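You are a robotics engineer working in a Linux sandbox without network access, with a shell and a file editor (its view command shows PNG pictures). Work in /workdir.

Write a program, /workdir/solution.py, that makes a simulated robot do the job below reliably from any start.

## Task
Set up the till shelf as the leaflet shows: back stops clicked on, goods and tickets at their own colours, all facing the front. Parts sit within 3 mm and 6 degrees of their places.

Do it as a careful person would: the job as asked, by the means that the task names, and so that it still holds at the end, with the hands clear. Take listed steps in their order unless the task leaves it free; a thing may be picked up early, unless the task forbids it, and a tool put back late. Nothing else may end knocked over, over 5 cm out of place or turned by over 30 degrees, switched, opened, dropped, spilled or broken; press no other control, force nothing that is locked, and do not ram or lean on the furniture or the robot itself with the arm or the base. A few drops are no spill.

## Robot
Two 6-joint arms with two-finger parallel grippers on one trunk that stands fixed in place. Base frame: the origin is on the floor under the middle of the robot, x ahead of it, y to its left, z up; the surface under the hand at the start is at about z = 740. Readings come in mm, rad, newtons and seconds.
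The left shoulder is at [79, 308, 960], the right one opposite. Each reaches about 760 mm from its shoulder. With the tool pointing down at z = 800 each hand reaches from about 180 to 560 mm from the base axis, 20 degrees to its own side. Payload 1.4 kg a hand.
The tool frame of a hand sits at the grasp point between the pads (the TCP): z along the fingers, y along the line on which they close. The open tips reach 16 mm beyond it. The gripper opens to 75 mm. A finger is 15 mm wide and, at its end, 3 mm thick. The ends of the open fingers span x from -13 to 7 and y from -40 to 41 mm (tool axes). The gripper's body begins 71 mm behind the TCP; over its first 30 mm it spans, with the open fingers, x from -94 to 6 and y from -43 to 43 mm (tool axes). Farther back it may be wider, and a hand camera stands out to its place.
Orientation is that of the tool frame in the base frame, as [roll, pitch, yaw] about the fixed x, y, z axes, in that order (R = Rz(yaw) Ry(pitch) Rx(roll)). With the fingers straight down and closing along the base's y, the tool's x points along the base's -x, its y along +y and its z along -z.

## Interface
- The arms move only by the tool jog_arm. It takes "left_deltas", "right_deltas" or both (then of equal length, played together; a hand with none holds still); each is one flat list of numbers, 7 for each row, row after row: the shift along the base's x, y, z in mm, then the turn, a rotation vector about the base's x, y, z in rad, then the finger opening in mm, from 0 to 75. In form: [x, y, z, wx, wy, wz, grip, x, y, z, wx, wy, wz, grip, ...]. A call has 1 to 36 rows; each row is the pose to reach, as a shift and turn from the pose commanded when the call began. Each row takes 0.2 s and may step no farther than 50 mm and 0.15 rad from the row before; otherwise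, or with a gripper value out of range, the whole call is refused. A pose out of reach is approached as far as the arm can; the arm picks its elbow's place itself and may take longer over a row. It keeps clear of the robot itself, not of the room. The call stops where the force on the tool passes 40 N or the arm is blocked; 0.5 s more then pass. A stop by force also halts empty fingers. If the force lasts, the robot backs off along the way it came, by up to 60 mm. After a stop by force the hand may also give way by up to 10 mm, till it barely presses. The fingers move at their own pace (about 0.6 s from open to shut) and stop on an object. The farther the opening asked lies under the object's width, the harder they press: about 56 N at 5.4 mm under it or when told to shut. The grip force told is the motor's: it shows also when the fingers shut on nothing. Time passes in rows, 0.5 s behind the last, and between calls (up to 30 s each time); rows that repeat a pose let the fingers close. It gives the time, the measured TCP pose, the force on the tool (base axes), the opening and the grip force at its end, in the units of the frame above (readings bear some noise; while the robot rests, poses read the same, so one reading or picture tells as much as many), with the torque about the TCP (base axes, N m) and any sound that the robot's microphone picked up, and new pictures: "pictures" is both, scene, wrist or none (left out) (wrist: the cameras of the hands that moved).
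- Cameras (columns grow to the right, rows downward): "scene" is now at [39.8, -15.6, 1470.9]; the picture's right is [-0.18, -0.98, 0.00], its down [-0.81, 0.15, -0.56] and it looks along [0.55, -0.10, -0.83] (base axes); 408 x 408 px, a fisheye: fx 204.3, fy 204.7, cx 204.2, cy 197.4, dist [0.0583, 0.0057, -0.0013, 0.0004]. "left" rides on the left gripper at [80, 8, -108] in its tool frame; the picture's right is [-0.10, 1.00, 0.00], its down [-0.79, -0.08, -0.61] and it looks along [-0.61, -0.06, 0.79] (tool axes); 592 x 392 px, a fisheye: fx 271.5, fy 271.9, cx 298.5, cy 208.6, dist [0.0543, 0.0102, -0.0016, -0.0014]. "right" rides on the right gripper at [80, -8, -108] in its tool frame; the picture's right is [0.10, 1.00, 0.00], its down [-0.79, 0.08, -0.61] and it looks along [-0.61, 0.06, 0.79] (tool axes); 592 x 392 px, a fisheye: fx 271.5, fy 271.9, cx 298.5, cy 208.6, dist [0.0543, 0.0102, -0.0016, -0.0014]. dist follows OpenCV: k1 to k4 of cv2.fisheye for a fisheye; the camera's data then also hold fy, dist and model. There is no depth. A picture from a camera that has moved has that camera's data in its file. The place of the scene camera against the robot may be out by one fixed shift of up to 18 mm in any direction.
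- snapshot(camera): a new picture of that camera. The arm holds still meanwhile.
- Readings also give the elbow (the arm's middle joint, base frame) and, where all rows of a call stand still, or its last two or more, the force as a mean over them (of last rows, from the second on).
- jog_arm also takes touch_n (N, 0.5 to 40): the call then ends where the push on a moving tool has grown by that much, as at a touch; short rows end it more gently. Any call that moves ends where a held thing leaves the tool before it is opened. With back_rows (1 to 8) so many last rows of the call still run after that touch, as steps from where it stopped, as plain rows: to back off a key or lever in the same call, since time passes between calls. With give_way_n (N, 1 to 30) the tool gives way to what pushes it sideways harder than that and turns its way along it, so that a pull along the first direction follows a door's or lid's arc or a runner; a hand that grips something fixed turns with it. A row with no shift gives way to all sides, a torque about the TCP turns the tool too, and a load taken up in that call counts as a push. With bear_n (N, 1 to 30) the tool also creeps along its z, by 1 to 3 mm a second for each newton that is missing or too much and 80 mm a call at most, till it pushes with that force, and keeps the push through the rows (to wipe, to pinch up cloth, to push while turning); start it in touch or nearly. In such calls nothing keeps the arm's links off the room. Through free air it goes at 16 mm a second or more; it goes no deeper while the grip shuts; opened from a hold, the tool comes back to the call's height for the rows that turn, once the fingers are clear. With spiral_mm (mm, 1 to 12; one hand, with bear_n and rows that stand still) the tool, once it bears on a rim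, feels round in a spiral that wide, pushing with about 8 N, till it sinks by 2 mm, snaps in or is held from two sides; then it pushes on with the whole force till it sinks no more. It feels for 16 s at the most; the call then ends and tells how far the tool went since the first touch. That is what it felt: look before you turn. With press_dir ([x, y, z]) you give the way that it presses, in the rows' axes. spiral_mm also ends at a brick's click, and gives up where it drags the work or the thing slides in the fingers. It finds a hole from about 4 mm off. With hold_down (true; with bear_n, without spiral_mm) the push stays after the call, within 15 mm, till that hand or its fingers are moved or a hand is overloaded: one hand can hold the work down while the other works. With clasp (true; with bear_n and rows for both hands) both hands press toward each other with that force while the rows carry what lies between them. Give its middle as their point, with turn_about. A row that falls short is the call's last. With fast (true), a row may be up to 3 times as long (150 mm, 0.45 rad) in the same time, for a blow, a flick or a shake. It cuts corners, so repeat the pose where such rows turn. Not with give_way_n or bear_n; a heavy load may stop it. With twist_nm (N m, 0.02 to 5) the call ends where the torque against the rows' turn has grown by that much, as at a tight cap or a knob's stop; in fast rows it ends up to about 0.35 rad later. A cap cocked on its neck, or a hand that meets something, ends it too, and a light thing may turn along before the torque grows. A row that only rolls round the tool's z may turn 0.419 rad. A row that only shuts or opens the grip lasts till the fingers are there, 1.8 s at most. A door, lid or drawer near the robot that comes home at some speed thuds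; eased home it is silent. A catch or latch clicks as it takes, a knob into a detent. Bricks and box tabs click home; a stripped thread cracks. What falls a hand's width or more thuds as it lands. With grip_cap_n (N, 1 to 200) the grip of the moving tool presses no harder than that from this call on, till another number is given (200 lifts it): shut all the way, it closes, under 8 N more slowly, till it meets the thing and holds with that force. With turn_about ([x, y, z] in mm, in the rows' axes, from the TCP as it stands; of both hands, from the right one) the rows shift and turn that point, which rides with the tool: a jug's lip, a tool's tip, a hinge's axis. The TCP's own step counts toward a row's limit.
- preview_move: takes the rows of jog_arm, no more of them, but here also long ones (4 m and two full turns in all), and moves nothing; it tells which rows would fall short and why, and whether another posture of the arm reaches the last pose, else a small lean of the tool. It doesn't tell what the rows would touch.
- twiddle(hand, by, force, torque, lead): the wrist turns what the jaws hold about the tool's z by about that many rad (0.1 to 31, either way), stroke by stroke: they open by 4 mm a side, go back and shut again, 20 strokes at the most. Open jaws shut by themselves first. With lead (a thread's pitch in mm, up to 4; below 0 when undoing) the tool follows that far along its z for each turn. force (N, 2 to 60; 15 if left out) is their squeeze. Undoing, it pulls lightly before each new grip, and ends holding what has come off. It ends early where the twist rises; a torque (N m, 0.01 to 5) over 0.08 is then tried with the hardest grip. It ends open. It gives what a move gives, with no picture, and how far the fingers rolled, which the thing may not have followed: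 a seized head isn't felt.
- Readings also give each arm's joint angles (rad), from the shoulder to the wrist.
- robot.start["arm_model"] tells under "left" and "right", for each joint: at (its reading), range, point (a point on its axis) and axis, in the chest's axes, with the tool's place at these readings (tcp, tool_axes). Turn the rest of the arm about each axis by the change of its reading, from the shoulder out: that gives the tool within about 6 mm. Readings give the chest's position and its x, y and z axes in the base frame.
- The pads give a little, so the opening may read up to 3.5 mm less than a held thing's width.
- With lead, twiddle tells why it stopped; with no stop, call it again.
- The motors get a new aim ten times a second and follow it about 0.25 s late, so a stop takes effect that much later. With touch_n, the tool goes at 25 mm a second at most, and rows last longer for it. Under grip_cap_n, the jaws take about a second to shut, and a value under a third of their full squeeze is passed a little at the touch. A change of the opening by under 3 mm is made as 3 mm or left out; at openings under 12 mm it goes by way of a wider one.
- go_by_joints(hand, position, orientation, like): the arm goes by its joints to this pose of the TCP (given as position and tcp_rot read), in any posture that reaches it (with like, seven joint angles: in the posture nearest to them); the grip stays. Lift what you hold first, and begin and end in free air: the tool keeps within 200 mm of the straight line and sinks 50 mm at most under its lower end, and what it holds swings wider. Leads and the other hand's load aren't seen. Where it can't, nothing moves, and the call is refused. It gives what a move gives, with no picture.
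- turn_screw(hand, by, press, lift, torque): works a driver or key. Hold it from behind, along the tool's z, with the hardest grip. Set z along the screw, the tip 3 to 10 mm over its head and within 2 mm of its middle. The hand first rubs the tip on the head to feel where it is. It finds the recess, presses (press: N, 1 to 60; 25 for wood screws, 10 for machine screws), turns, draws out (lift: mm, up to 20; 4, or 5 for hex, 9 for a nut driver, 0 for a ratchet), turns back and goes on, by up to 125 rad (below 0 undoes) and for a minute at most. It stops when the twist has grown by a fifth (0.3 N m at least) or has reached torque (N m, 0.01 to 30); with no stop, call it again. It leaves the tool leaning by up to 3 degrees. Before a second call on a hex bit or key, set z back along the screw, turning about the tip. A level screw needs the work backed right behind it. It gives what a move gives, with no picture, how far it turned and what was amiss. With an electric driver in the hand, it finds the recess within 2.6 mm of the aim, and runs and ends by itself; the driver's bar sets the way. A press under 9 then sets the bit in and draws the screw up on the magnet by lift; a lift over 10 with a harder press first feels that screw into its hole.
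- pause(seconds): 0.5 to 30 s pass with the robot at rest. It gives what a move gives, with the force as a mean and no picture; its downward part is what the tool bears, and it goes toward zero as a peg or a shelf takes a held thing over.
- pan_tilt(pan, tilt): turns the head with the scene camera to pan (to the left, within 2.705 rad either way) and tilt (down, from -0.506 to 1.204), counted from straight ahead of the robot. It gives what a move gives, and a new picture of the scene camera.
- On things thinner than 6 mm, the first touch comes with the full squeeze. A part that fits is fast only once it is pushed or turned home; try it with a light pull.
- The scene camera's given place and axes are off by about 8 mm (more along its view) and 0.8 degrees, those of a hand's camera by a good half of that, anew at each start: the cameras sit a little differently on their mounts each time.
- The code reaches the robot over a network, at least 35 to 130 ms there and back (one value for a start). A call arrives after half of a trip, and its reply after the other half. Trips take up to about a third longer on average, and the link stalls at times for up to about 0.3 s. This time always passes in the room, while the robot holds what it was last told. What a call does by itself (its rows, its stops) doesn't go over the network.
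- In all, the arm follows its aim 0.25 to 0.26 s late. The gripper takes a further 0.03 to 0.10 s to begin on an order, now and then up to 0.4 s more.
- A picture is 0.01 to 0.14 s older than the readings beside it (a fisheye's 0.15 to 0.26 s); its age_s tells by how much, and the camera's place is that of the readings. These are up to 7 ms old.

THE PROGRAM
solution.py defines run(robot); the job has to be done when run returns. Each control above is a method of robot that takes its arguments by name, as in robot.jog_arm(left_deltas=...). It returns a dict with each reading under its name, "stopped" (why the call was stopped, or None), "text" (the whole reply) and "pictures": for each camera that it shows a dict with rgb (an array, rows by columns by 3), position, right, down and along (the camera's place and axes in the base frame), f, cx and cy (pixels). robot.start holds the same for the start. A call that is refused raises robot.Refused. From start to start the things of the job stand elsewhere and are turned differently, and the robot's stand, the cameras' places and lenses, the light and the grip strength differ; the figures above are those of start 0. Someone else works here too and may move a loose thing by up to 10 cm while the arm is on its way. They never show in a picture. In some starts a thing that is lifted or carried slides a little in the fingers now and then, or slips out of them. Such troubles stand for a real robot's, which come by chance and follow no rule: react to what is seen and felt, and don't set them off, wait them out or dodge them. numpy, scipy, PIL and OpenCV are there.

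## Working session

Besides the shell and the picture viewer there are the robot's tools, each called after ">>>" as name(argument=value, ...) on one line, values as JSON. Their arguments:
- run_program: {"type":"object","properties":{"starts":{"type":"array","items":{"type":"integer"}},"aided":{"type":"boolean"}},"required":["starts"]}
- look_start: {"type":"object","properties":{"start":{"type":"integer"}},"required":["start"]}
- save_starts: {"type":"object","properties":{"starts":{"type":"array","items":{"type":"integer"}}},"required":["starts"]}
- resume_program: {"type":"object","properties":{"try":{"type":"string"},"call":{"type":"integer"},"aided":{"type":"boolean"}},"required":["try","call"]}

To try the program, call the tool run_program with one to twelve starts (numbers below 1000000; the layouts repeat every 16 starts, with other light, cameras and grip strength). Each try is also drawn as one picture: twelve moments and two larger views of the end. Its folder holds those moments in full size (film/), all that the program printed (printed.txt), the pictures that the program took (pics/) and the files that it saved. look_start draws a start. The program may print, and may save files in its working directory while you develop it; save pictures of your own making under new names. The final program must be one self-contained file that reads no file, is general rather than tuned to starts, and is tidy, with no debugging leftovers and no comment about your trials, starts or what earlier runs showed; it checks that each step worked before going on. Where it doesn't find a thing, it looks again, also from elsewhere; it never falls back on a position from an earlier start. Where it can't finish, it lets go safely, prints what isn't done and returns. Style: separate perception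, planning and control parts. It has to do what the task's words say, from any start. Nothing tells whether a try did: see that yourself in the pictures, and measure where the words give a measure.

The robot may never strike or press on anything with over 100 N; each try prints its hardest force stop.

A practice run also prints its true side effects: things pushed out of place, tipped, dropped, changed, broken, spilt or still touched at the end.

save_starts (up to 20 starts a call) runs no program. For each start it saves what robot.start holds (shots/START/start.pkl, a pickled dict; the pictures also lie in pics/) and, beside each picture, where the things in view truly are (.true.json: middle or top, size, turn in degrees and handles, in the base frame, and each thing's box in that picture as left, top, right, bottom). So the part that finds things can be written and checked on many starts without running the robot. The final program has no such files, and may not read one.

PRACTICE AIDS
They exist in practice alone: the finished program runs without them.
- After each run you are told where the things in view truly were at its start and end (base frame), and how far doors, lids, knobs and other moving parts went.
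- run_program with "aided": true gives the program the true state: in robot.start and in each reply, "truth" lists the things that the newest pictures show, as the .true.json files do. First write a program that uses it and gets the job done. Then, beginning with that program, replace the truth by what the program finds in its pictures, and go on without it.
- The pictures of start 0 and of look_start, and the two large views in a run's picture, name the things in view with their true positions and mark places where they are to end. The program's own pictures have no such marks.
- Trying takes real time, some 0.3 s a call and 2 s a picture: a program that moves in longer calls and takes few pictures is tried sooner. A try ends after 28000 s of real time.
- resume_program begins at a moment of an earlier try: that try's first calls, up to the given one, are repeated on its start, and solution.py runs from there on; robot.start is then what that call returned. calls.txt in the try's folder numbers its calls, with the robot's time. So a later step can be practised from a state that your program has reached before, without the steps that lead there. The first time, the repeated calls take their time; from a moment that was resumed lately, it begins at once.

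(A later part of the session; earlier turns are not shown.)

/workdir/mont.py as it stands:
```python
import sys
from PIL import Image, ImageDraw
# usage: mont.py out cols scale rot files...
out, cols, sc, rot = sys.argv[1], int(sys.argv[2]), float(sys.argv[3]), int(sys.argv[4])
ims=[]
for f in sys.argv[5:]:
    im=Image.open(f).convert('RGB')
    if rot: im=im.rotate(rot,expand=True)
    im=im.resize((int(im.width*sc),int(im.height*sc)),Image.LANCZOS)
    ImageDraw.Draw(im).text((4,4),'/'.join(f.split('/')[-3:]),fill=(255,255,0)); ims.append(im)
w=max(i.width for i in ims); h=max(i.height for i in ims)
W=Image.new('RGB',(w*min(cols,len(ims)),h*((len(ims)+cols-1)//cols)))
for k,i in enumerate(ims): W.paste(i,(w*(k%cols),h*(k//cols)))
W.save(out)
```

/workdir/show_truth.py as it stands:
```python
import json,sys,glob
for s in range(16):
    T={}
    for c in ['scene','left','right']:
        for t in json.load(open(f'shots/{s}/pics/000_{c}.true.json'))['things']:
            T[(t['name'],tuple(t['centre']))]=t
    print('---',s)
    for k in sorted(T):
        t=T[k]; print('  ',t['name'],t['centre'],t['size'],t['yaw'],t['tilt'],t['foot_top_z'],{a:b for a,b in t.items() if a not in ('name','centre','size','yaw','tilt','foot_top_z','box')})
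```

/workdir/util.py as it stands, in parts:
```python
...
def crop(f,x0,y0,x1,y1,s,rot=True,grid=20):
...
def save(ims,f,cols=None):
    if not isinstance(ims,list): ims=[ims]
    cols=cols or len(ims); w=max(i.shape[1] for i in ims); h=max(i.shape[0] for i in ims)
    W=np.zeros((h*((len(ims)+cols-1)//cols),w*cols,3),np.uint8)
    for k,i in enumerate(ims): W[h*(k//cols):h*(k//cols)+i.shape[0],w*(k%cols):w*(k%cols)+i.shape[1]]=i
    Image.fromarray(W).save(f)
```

```bash
cd /workdir; cat tmp/t1.py tmp/t2.py tmp/t3.py tmp/t4.py; ls runs/004_start0 runs/004_start0/pics | head -150 | tr '\n' ' '; python show_truth.py 2>/dev/null | head -30
```

```text
import sys; sys.path.insert(0,'/workdir')
from models0 import *; import util, time, pickle
np.set_printoptions(precision=1,suppress=True,linewidth=150)
sh=mk(shelf_solids(SP)); fi=mk(finger_solids(FP,75)); ims=[]; C={}
names=['runs/004_start0/pics/%03d_right'%k for k in (7,9,10,11,12,14,15,16,17,19,20,21,23,24,25,27,28,34,35)]+['runs/004_start0/pics/%03d_left'%k for k in (52,53,54,56,57)]+['runs/003_start0/pics/%03d_right'%k for k in (8,9,11)]+['runs/003_start0/pics/023_left']
for f in names:
    t=time.time(); pic=Picture(util.load(f)); cam=pic.reported; side=f.split('_')[-1]
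    th=lambda cam:[(sh,upright(540,-50,740)),(fi,cam@inverse(mount(side)))]
    for k in range(2): cam=coarse(pic,cam,th(cam),0,36 if k==0 else 9)
    cam,e,n=fitcam(pic,cam,th(cam),[0]); cam,e,n=fitcam(pic,cam,th(cam),[0],(3,2,2)); d=difference(cam,pic.reported)
    print(f[-9:],d[:3],d[3:]/DEG,'%.2f %d  %.1fs'%(e,n,time.time()-t)); C[f]=cam
    if f in (names[1],names[3],names[8],names[21]): ims.append(draw(pic,cam,th(cam),[0],3,(150,0,520,230) if 'right' in f else (200,0,570,230)))
util.save(ims,'tmp/a.png',2); pickle.dump(C,open('tmp/cams.pkl','wb'))
import sys; sys.path.insert(0,'/workdir')
from bundle import *; import pickle
np.set_printoptions(precision=1,suppress=True,linewidth=150)
P,C=pickle.load(open('tmp/shelf.pkl','rb')); fi=mk(finger_solids({**FP,'tx0':-13,'tx1':7,'tt':8,'tz':22,'bt0':28,'bt1':28},68))
V=[dict(name=f,pic=Picture(util.load(f)),cam=c,place=upright(540,-50,740),others=(lambda cam,s=f.split('_')[-1]:[(fi,cam@inverse(mount(s)))]),sig=[20]*3+[.1]*3) for f,c in C.items()]
P={**SP,**{k:v*107.15/108.02 for k,v in P.items()},'pw':5.5,'ph':9,'wo':107.15}
for v in V: v['cam'][:3,3]=[540,-50,740]+(v['cam'][:3,3]-[540,-50,740])*107.15/108.02
free=[k for k in P if k not in ('si','pks','pc','ph2','pt','wo')]
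P=bundle(V,shelf_solids,P,free,[3,3,2.5,2,2,2,1.5,1.5,1.5],verbose=False)
pickle.dump((P,{v['name']:v['cam'] for v in V}),open('tmp/shelf2.pkl','wb'))
L=['L_%s_%s'%(a,b) for b in ('right','left') for a in ('f','cx','cy','k')]
P=bundle(V,shelf_solids,{**P,**{k:0 for k in L}},free+L,[2,2,1.5,1.5,1.5,1.5])
import sys; sys.path.insert(0,'/workdir')
from bundle import *; import pickle, kin, glob
np.set_printoptions(precision=1,suppress=True,linewidth=170)
L=pickle.load(open('runs/005_start0/log.pkl','rb'))
pics=sorted(f[:-4] for f in glob.glob('runs/005_start0/pics/*_right.png'))[1:]
P,_=pickle.load(open('tmp/shelf2.pkl','rb')); sh=mk(shelf_solids(P)); fi=mk(finger_solids({**FP,'tx0':-13,'tx1':7,'tt':8,'tz':22,'bt0':28,'bt1':28},68))
k=0
for i,r in enumerate(L):
    s=r['side']; f=None
    if r['pic'] and s=='right': f=pics[k]; k+=1
    if i<22: 
        if f: print(i,f[-9:],end=' ')
        continue
    Rm=Rotation.from_euler('xyz',r[s+'_tcp_rot']).as_matrix()
    qc=kin.ik(s,r['cp'],r['cR'])[0]; qm=kin.ik(s,r[s+'_position'],Rm)[0]
    print(i,'cmd',r['cp']-[520,-50,880],'meas',np.array(r[s+'_position'])-[520,-50,880],'dq mrad',np.round((qc-qm)*1000).astype(int),'F',np.round(r[s+'_contact_force']).astype(int),end=' ')
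    if f:
        pic=Picture(util.load(f)); cam=pic.reported; th=lambda cam:[(sh,upright(540,-50,740)),(fi,cam@inverse(mount(s)))]
        cam=coarse(pic,cam,th(cam),0); cam,e,n=fitcam(pic,cam,th(cam),[0]); cam,e,n=fitcam(pic,cam,th(cam),[0],(3,2,2,1.5))
        d=difference(cam@inverse(mount(s)),pic.reported@inverse(mount(s))); print('true-read',d[:3],d[3:]/DEG,end='')
    print()
import sys; sys.path.insert(0,'/workdir')
from bundle import *; import pickle
np.set_printoptions(precision=1,suppress=True,linewidth=170)
F2=dict(tz=16,tx0=-7,tx1=5,tt=2.2,kz=-4,kx0=-18,kx1=5.5,kt=5.5,bz=-58,bx0=-60,bx1=7,bt=20,bt0=12,gap=0)
def fingers(p,opening,colour=DARK):
    g=type('P',(),p); S=[]
    for s in (-1,1):
        h=opening/2+g.gap
        tip=[(x,s*(h+t),g.tz) for x in (g.tx0,g.tx1) for t in (0,g.tt)]
        kink=[(x,s*(h+t),g.kz) for x in (g.kx0,g.kx1) for t in (0,g.kt)]
        base=[(g.bx0,s*h,g.bz),(g.bx0,s*(h+g.bt0),g.bz),(g.bx1,s*h,g.bz),(g.bx1,s*(h+g.bt),g.bz)]
        S+=[(tip+kink,colour),(kink+base,colour)]
    return S
body=mk([(block((-94,12),(-75,75),(-110,-50)),MASKED)])
V=[]
p='runs/005_start0/pics/'
for side,ks in (('left',(3,6,9,11,14)),('right',(5,7,10,13,15))):
    for k,g in zip(ks,(75,55,40,25,10)): V.append(dict(name=p+'%03d_%s'%(k,side),kw=(g,),grp=side))
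L=pickle.load(open('runs/005_start0/log.pkl','rb')); print([(r[r['side']+'_opening']) for r in L[2:14]])
for s in range(1,16):
    for side in ('left','right'): V.append(dict(name=f'shots/{s}/pics/000_{side}',kw=(75,),grp=(s,side)))
for v in V: v['pic']=Picture(util.load(v['name'])); v['side']=v['name'].split('_')[-1]
cams={v['grp']:mount(v['side']) for v in V}
P=dict(F2); free=[k for k in P if k not in ('tz','bz','bt0','gap')]
def prior(side):
    R=mount(side)[:3,:3]; H=np.zeros((6,6)); H[:3,:3]=R@np.diag(1/np.array([3,3,7.])**2)@R.T; H[3:,3:]=np.eye(3)/(.4*DEG)**2; return H
for reach in (22,16,12,8,8,6,5,4,3,2,2,2,1.5,1.5):
    G=list(cams); nf=len(free); N=nf+6*len(G); H=np.zeros((N,N)); b=np.zeros(N)
    H[:nf,:nf]=np.eye(nf)/(5**2 if reach<10 else .01); b[:nf]=[(F2[k]-P[k])/25 for k in free]
    for j,g in enumerate(G):
        side=g if isinstance(g,str) else g[1]; sl=slice(nf+6*j,nf+6*j+6); H[sl,sl]+=prior(side); b[sl]-=prior(side)@difference(cams[g],mount(side))
    R2=WS=0
    for v in V:
        S=fingers(P,*v['kw']); m=mk(S); base=m.points
        D=np.array([(np.vstack([np.array(s[0],float) for s in fingers({**P,k:P[k]+.01},*v['kw'])])-base)/.01 for k in free])
        cam,pic=cams[v['grp']],v['pic']; o=Outline(pic,cam,[(m,np.eye(4)),(body,np.eye(4))],0,2.5)
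        o.keep(o.before!=o.behind)
        n,f,w=o.match(pic,inverse(cam),reach); X=o.points; px,Gm=pixel_rates(pic,apply(inverse(cam),X),n); Gm=Gm@cam[:3,:3].T
        r=np.sum((f-px)*n,1); W=.3*w/(1+(r/max(.6,reach/2.5))**2)
        J=np.zeros((len(r),N)); j=G.index(v['grp']); J[:,nf+6*j:nf+6*j+6]=-np.c_[Gm,np.cross(X-cam[:3,3],Gm)]
        J[:,:nf]=np.einsum('knj,nj->nk',D[:,o.edge[:,0]]*(1-o.share)[:,None]+D[:,o.edge[:,1]]*o.share[:,None],Gm)
        H+=J.T@(J*W[:,None]); b+=J.T@(W*r); R2+=(W*r*r).sum(); WS+=W.sum(); v['stat']=(np.sqrt((W*r*r).sum()/W.sum()),W.sum()/.3/len(W))
    d=np.linalg.solve(H,b)
    for k,x in zip(free,d): P[k]+=x
    for j,g in enumerate(G): cams[g]=nudged(cams[g],d[nf+6*j:nf+6*j+6])
print('rms',np.sqrt(R2/WS),', '.join('%s=%.2f(%.2f)'%(k,P[k],s) for k,s in zip(free,np.sqrt(np.diag(np.linalg.inv(H))))))
D=[]
for g in cams:
    side=g if isinstance(g,str) else g[1]; d=difference(cams[g],mount(side)); R=mount(side)[:3,:3]; D.append(np.r_[R.T@d[:3],R.T@d[3:]/DEG])
D=np.array(D); print(D[:8],'\nmean',D.mean(0),'std',D.std(0),'max',abs(D).max(0)); print(np.array([v['stat'] for v in V]).T*10)
pickle.dump((P,cams),open('tmp/fing.pkl','wb'))
util.save([draw(V[i]['pic'],cams[V[i]['grp']],[(mk(fingers(P,*V[i]['kw'])),np.eye(4)),(body,np.eye(4))],[0],2,(90,140,530,340)) for i in (0,3,5,18)],'tmp/a.png',2)
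runs/004_start0: calls.txt film film.png log.pkl pics printed.txt solution.py  runs/004_start0/pics: 000_left.json 000_left.png 000_right.json 000_right.png 000_scene.json 000_scene.png 003_right.json 003_right.png 005_right.json 005_right.png 007_right.json 007_right.png 009_right.json 009_right.png 010_right.json 010_right.png 011_right.json 011_right.png 012_right.json 012_right.png 014_right.json 014_right.png 015_right.json 015_right.png 016_right.json 016_right.png 017_right.json 017_right.png 019_right.json 019_right.png 020_right.json 020_right.png 021_right.json 021_right.png 023_right.json 023_right.png 024_right.json 024_right.png 025_right.json 025_right.png 027_right.json 027_right.png 028_right.json 028_right.png 029_right.json 029_right.png 031_right.json 031_right.png 032_right.json 032_right.png 034_right.json 034_right.png 035_right.json 035_right.png 037_right.json 037_right.png 038_right.json 038_right.png 039_left.json 039_left.png 041_left.json 041_left.png 042_left.json 042_left.png 044_left.json 044_left.png 045_left.json 045_left.png 046_left.json 046_left.png 048_left.json 048_left.png 049_left.json 049_left.png 050_left.json 050_left.png 052_left.json 052_left.png 053_left.json 053_left.png 054_left.json 054_left.png 056_left.json 056_left.png 057_left.json 057_left.png 058_left.json 058_left.png --- 0
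   back stop [443.0, 295.0, 774.0] [40.0, 23.0, 68.0] -82.0 0 [740.0, 808.0] {}
   back stop [540.0, 312.0, 774.0] [40.0, 23.0, 68.0] -81.0 0 [740.0, 808.0] {}
   back stop [727.0, 272.0, 774.0] [40.0, 23.0, 68.0] -95.0 0 [740.0, 808.0] {}
   blue price ticket [465.0, 225.0, 769.0] [48.0, 3.0, 42.0] -90.0 0 [748.0, 790.0] {}
   bubble mix bottle [539.0, -269.0, 801.0] [50.0, 50.0, 122.0] -85.0 0 [740.0, 862.0] {}
   bubble mix bottle [639.0, -370.0, 801.0] [50.0, 50.0, 122.0] -102.0 0 [740.0, 862.0] {}
   cotton bud box [435.0, -390.0, 799.0] [77.0, 36.0, 118.0] -98.0 0 [740.0, 858.0] {}
   cotton bud box [637.0, -256.0, 799.0] [77.0, 36.0, 118.0] -115.0 0 [740.0, 858.0] {}
   green price ticket [525.0, 225.0, 769.0] [48.0, 3.0, 42.0] -90.0 0 [748.0, 790.0] {}
   hand gel bottle [465.0, -243.0, 803.0] [63.0, 38.0, 126.0] -109.0 0 [740.0, 866.0] {}
   hand gel bottle [540.0, -378.0, 803.0] [63.0, 38.0, 126.0] -106.0 0 [740.0, 866.0] {}
   pink price ticket [585.0, 225.0, 769.0] [48.0, 3.0, 42.0] -90.0 0 [748.0, 790.0] {}
   shelf divider [540.0, 107.0, 775.0] [3.0, 166.0, 55.0] -90.0 0 [748.0, 803.0] {}
   shelf divider [540.0, 153.0, 775.0] [3.0, 166.0, 55.0] -90.0 0 [748.0, 803.0] {}
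   till shelf [534.0, -50.0, 774.0] [214.0, 185.0, 69.0] -90.0 0 [740.0, 809.0] {}
--- 1
   back stop [363.0, 213.0, 774.0] [40.0, 23.0, 68.0] -60.0 0 [740.0, 808.0] {}
   back stop [516.0, 283.0, 774.0] [40.0, 23.0, 68.0] -106.0 0 [740.0, 808.0] {}
   back stop [689.0, 176.0, 774.0] [40.0, 23.0, 68.0] -105.0 0 [740.0, 808.0] {}
   blue price ticket [465.0, 175.0, 769.0] [48.0, 3.0, 42.0] -90.0 0 [748.0, 790.0] {}
   bubble mix bottle [561.0, -310.0, 801.0] [50.0, 50.0, 122.0] -85.0 0 [740.0, 862.0] {}
   bubble mix bottle [690.0, -368.0, 801.0] [50.0, 50.0, 122.0] -86.0 0 [740.0, 862.0] {}
   cotton bud box [440.0, -405.0, 799.0] [77.0, 36.0, 118.0] -59.0 0 [740.0, 858.0] {}
   cotton bud box [716.0, -191.0, 799.0] [77.0, 36.0, 118.0] -89.0 0 [740.0, 858.0] {}
   green price ticket [525.0, 175.0, 769.0] [48.0, 3.0, 42.0] -90.0 0 [748.0, 790.0] {}
   hand gel bottle [404.0, -278.0, 803.0] [63.0, 38.0, 126.0] -114.0 0 [740.0, 866.0] {}
   hand gel bottle [536.0, -414.0, 803.0] [63.0, 38.0, 126.0] -83.0 0 [740.0, 866.0] {}
   pink price ticket [585.0, 175.0, 769.0] [48.0, 3.0, 42.0] -90.0 0 [748.0, 790.0] {}
   shelf divider [540.0, 57.0, 775.0] [3.0, 166.0, 55.0] -90.0 0 [748.0, 803.0] {}
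```

View /workdir/start0/pics/000_scene.png

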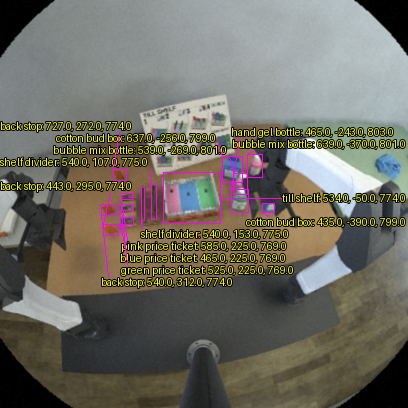

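```bash
cd /workdir; P=runs/004_start0/pics; python mont.py tmp/a.png 3 1 180 $P/027_right.png $P/028_right.png $P/029_right.png $P/031_right.png $P/032_right.png $P/034_right.png $P/035_right.png $P/037_right.png $P/012_right.png;  python mont.py tmp/b.png 3 1 180 $P/039_left.png $P/041_left.png $P/042_left.png $P/044_left.png $P/045_left.png $P/046_left.png $P/048_left.png $P/049_left.png $P/058_left.png; cat shots/0/pics/000_scene.true.json | head -c 5000
```

```text
{"time_s": 0.0, "things": [{"name": "shelf divider", "centre": [540.0, 153.0, 775.0], "size": [3.0, 166.0, 55.0], "yaw": -90.0, "tilt": 0, "foot_top_z": [748.0, 803.0], "box": [141, 187, 144, 220]}, {"name": "shelf divider", "centre": [540.0, 107.0, 775.0], "size": [3.0, 166.0, 55.0], "yaw": -90.0, "tilt": 0, "foot_top_z": [748.0, 803.0], "box": [151, 184, 156, 219]}, {"name": "bubble mix bottle", "centre": [539.0, -269.0, 801.0], "size": [50.0, 50.0, 122.0], "yaw": -85.0, "tilt": 0, "foot_top_z": [740.0, 862.0], "box": [233, 173, 247, 194]}, {"name": "bubble mix bottle", "centre": [639.0, -370.0, 801.0], "size": [50.0, 50.0, 122.0], "yaw": -102.0, "tilt": 0, "foot_top_z": [740.0, 862.0], "box": [247, 154, 262, 177]}, {"name": "pink price ticket", "centre": [585.0, 225.0, 769.0], "size": [48.0, 3.0, 42.0], "yaw": -90.0, "tilt": 0, "foot_top_z": [748.0, 790.0], "box": [121, 193, 133, 199]}, {"name": "cotton bud box", "centre": [637.0, -256.0, 799.0], "size": [77.0, 36.0, 118.0], "yaw": -115.0, "tilt": 0, "foot_top_z": [740.0, 858.0], "box": [222, 156, 242, 182]}, {"name": "cotton bud box", "centre": [435.0, -390.0, 799.0], "size": [77.0, 36.0, 118.0], "yaw": -98.0, "tilt": 0, "foot_top_z": [740.0, 858.0], "box": [262, 203, 274, 212]}, {"name": "blue price ticket", "centre": [465.0, 225.0, 769.0], "size":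 [48.0, 3.0, 42.0], "yaw": -90.0, "tilt": 0, "foot_top_z": [748.0, 790.0], "box": [120, 217, 133, 224]}, {"name": "hand gel bottle", "centre": [465.0, -243.0, 803.0], "size": [63.0, 38.0, 126.0], "yaw": -109.0, "tilt": 0, "foot_top_z": [740.0, 866.0], "box": [231, 189, 248, 212]}, {"name": "hand gel bottle", "centre": [540.0, -378.0, 803.0], "size": [63.0, 38.0, 126.0], "yaw": -106.0, "tilt": 0, "foot_top_z": [740.0, 866.0]}, {"name": "green price ticket", "centre": [525.0, 225.0, 769.0], "size": [48.0, 3.0, 42.0], "yaw": -90.0, "tilt": 0, "foot_top_z": [748.0, 790.0], "box": [121, 204, 133, 210]}, {"name": "back stop", "centre": [443.0, 295.0, 774.0], "size": [40.0, 23.0, 68.0], "yaw": -82.0, "tilt": 0, "foot_top_z": [740.0, 808.0], "box": [103, 224, 118, 235]}, {"name": "back stop", "centre": [540.0, 312.0, 774.0], "size": [40.0, 23.0, 68.0], "yaw": -81.0, "tilt": 0, "foot_top_z": [740.0, 808.0], "box": [101, 204, 116, 215]}, {"name": "back stop", "centre": [727.0, 272.0, 774.0], "size": [40.0, 23.0, 68.0], "yaw": -95.0, "tilt": 0, "foot_top_z": [740.0, 808.0], "box": [113, 169, 126, 180]}, {"name": "till shelf", "centre": [534.0, -50.0, 774.0], "size": [214.0, 185.0, 69.0], "yaw": -90.0, "tilt": 0, "foot_top_z": [740.0, 809.0], "box": [163, 172, 220, 223]}]}
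```

View /workdir/tmp/a.png

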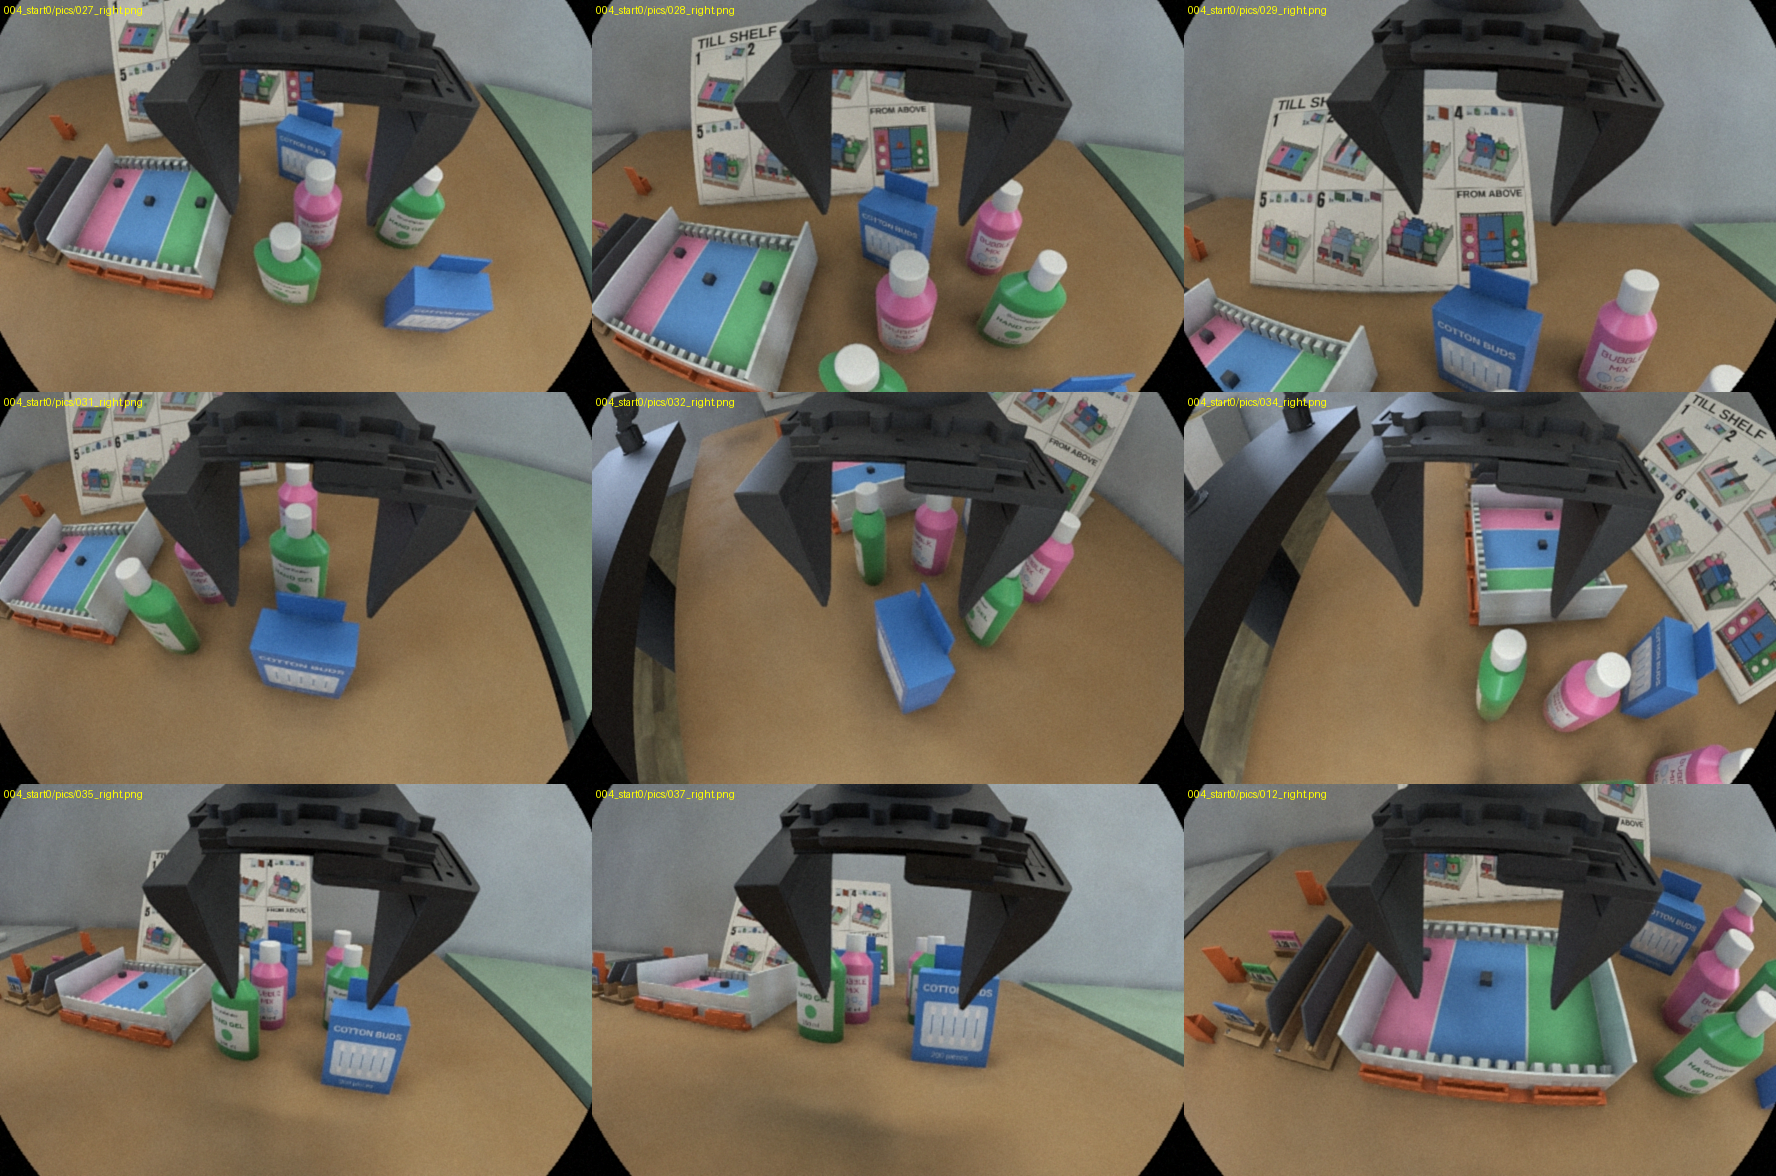

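View /workdir/tmp/b.png

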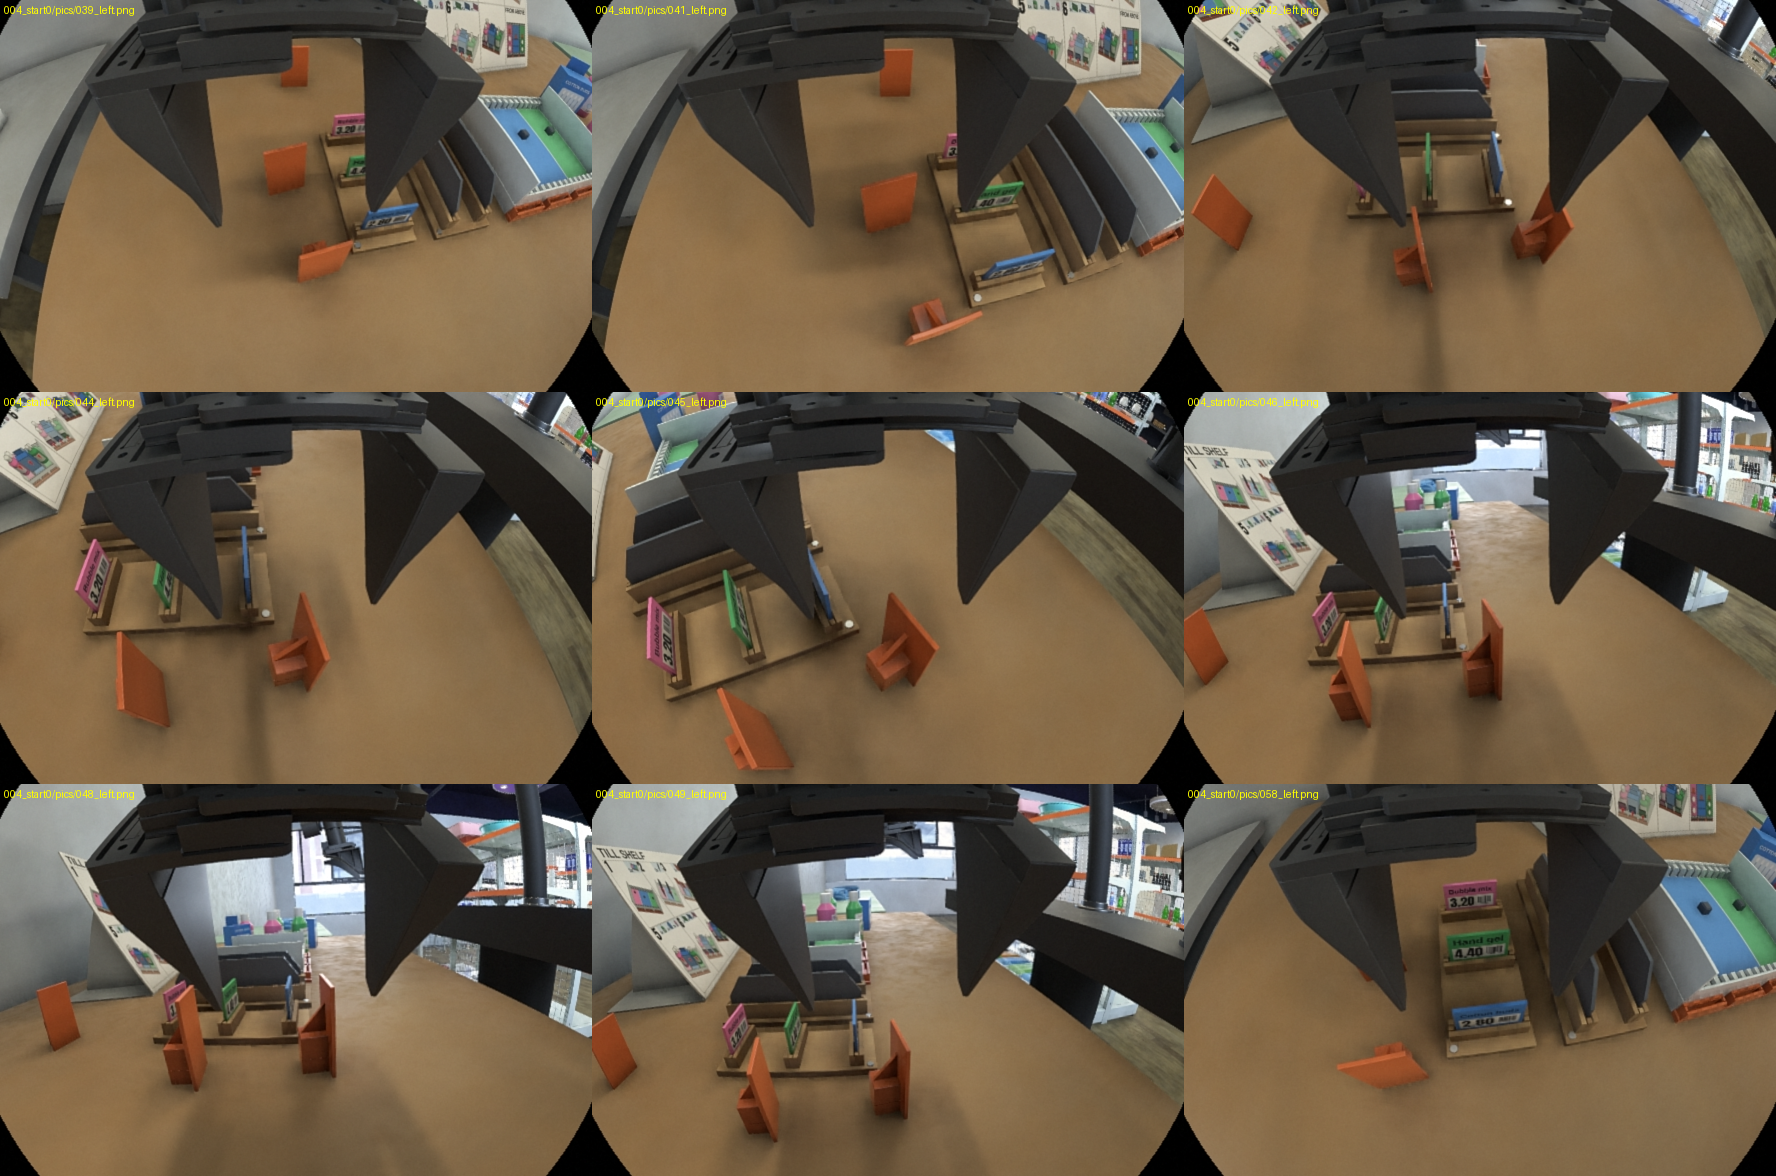

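```bash
cd /workdir; cat > tmp/c.py <<'E'
import sys; sys.path.insert(0,'/workdir')
from util import *
P='runs/004_start0/pics/'
ims=[crop(P+'045_left.png',230,70,350,210,5),crop(P+'048_left.png',235,80,355,220,5),crop(P+'044_left.png',300,130,530,270,4),
crop(P+'058_left.png',110,110,350,310,3.5),crop(P+'045_left.png',310,70,570,270,3.5),crop(P+'049_left.png',280,80,500,230,4)]
save(ims,'tmp/a.png',2)
ims=[crop(P+'029_right.png',90,0,350,140,3.5),crop(P+'028_right.png',100,30,340,230,3.5),crop(P+'035_right.png',170,80,400,260,3.5),crop(P+'034_right.png',50,30,310,180,3.5),crop(P+'031_right.png',220,70,480,300,3),crop(P+'032_right.png',100,60,340,310,3)]
save(ims,'tmp/b.png',2)
E
python tmp/c.py
```

```text
(no output)
```

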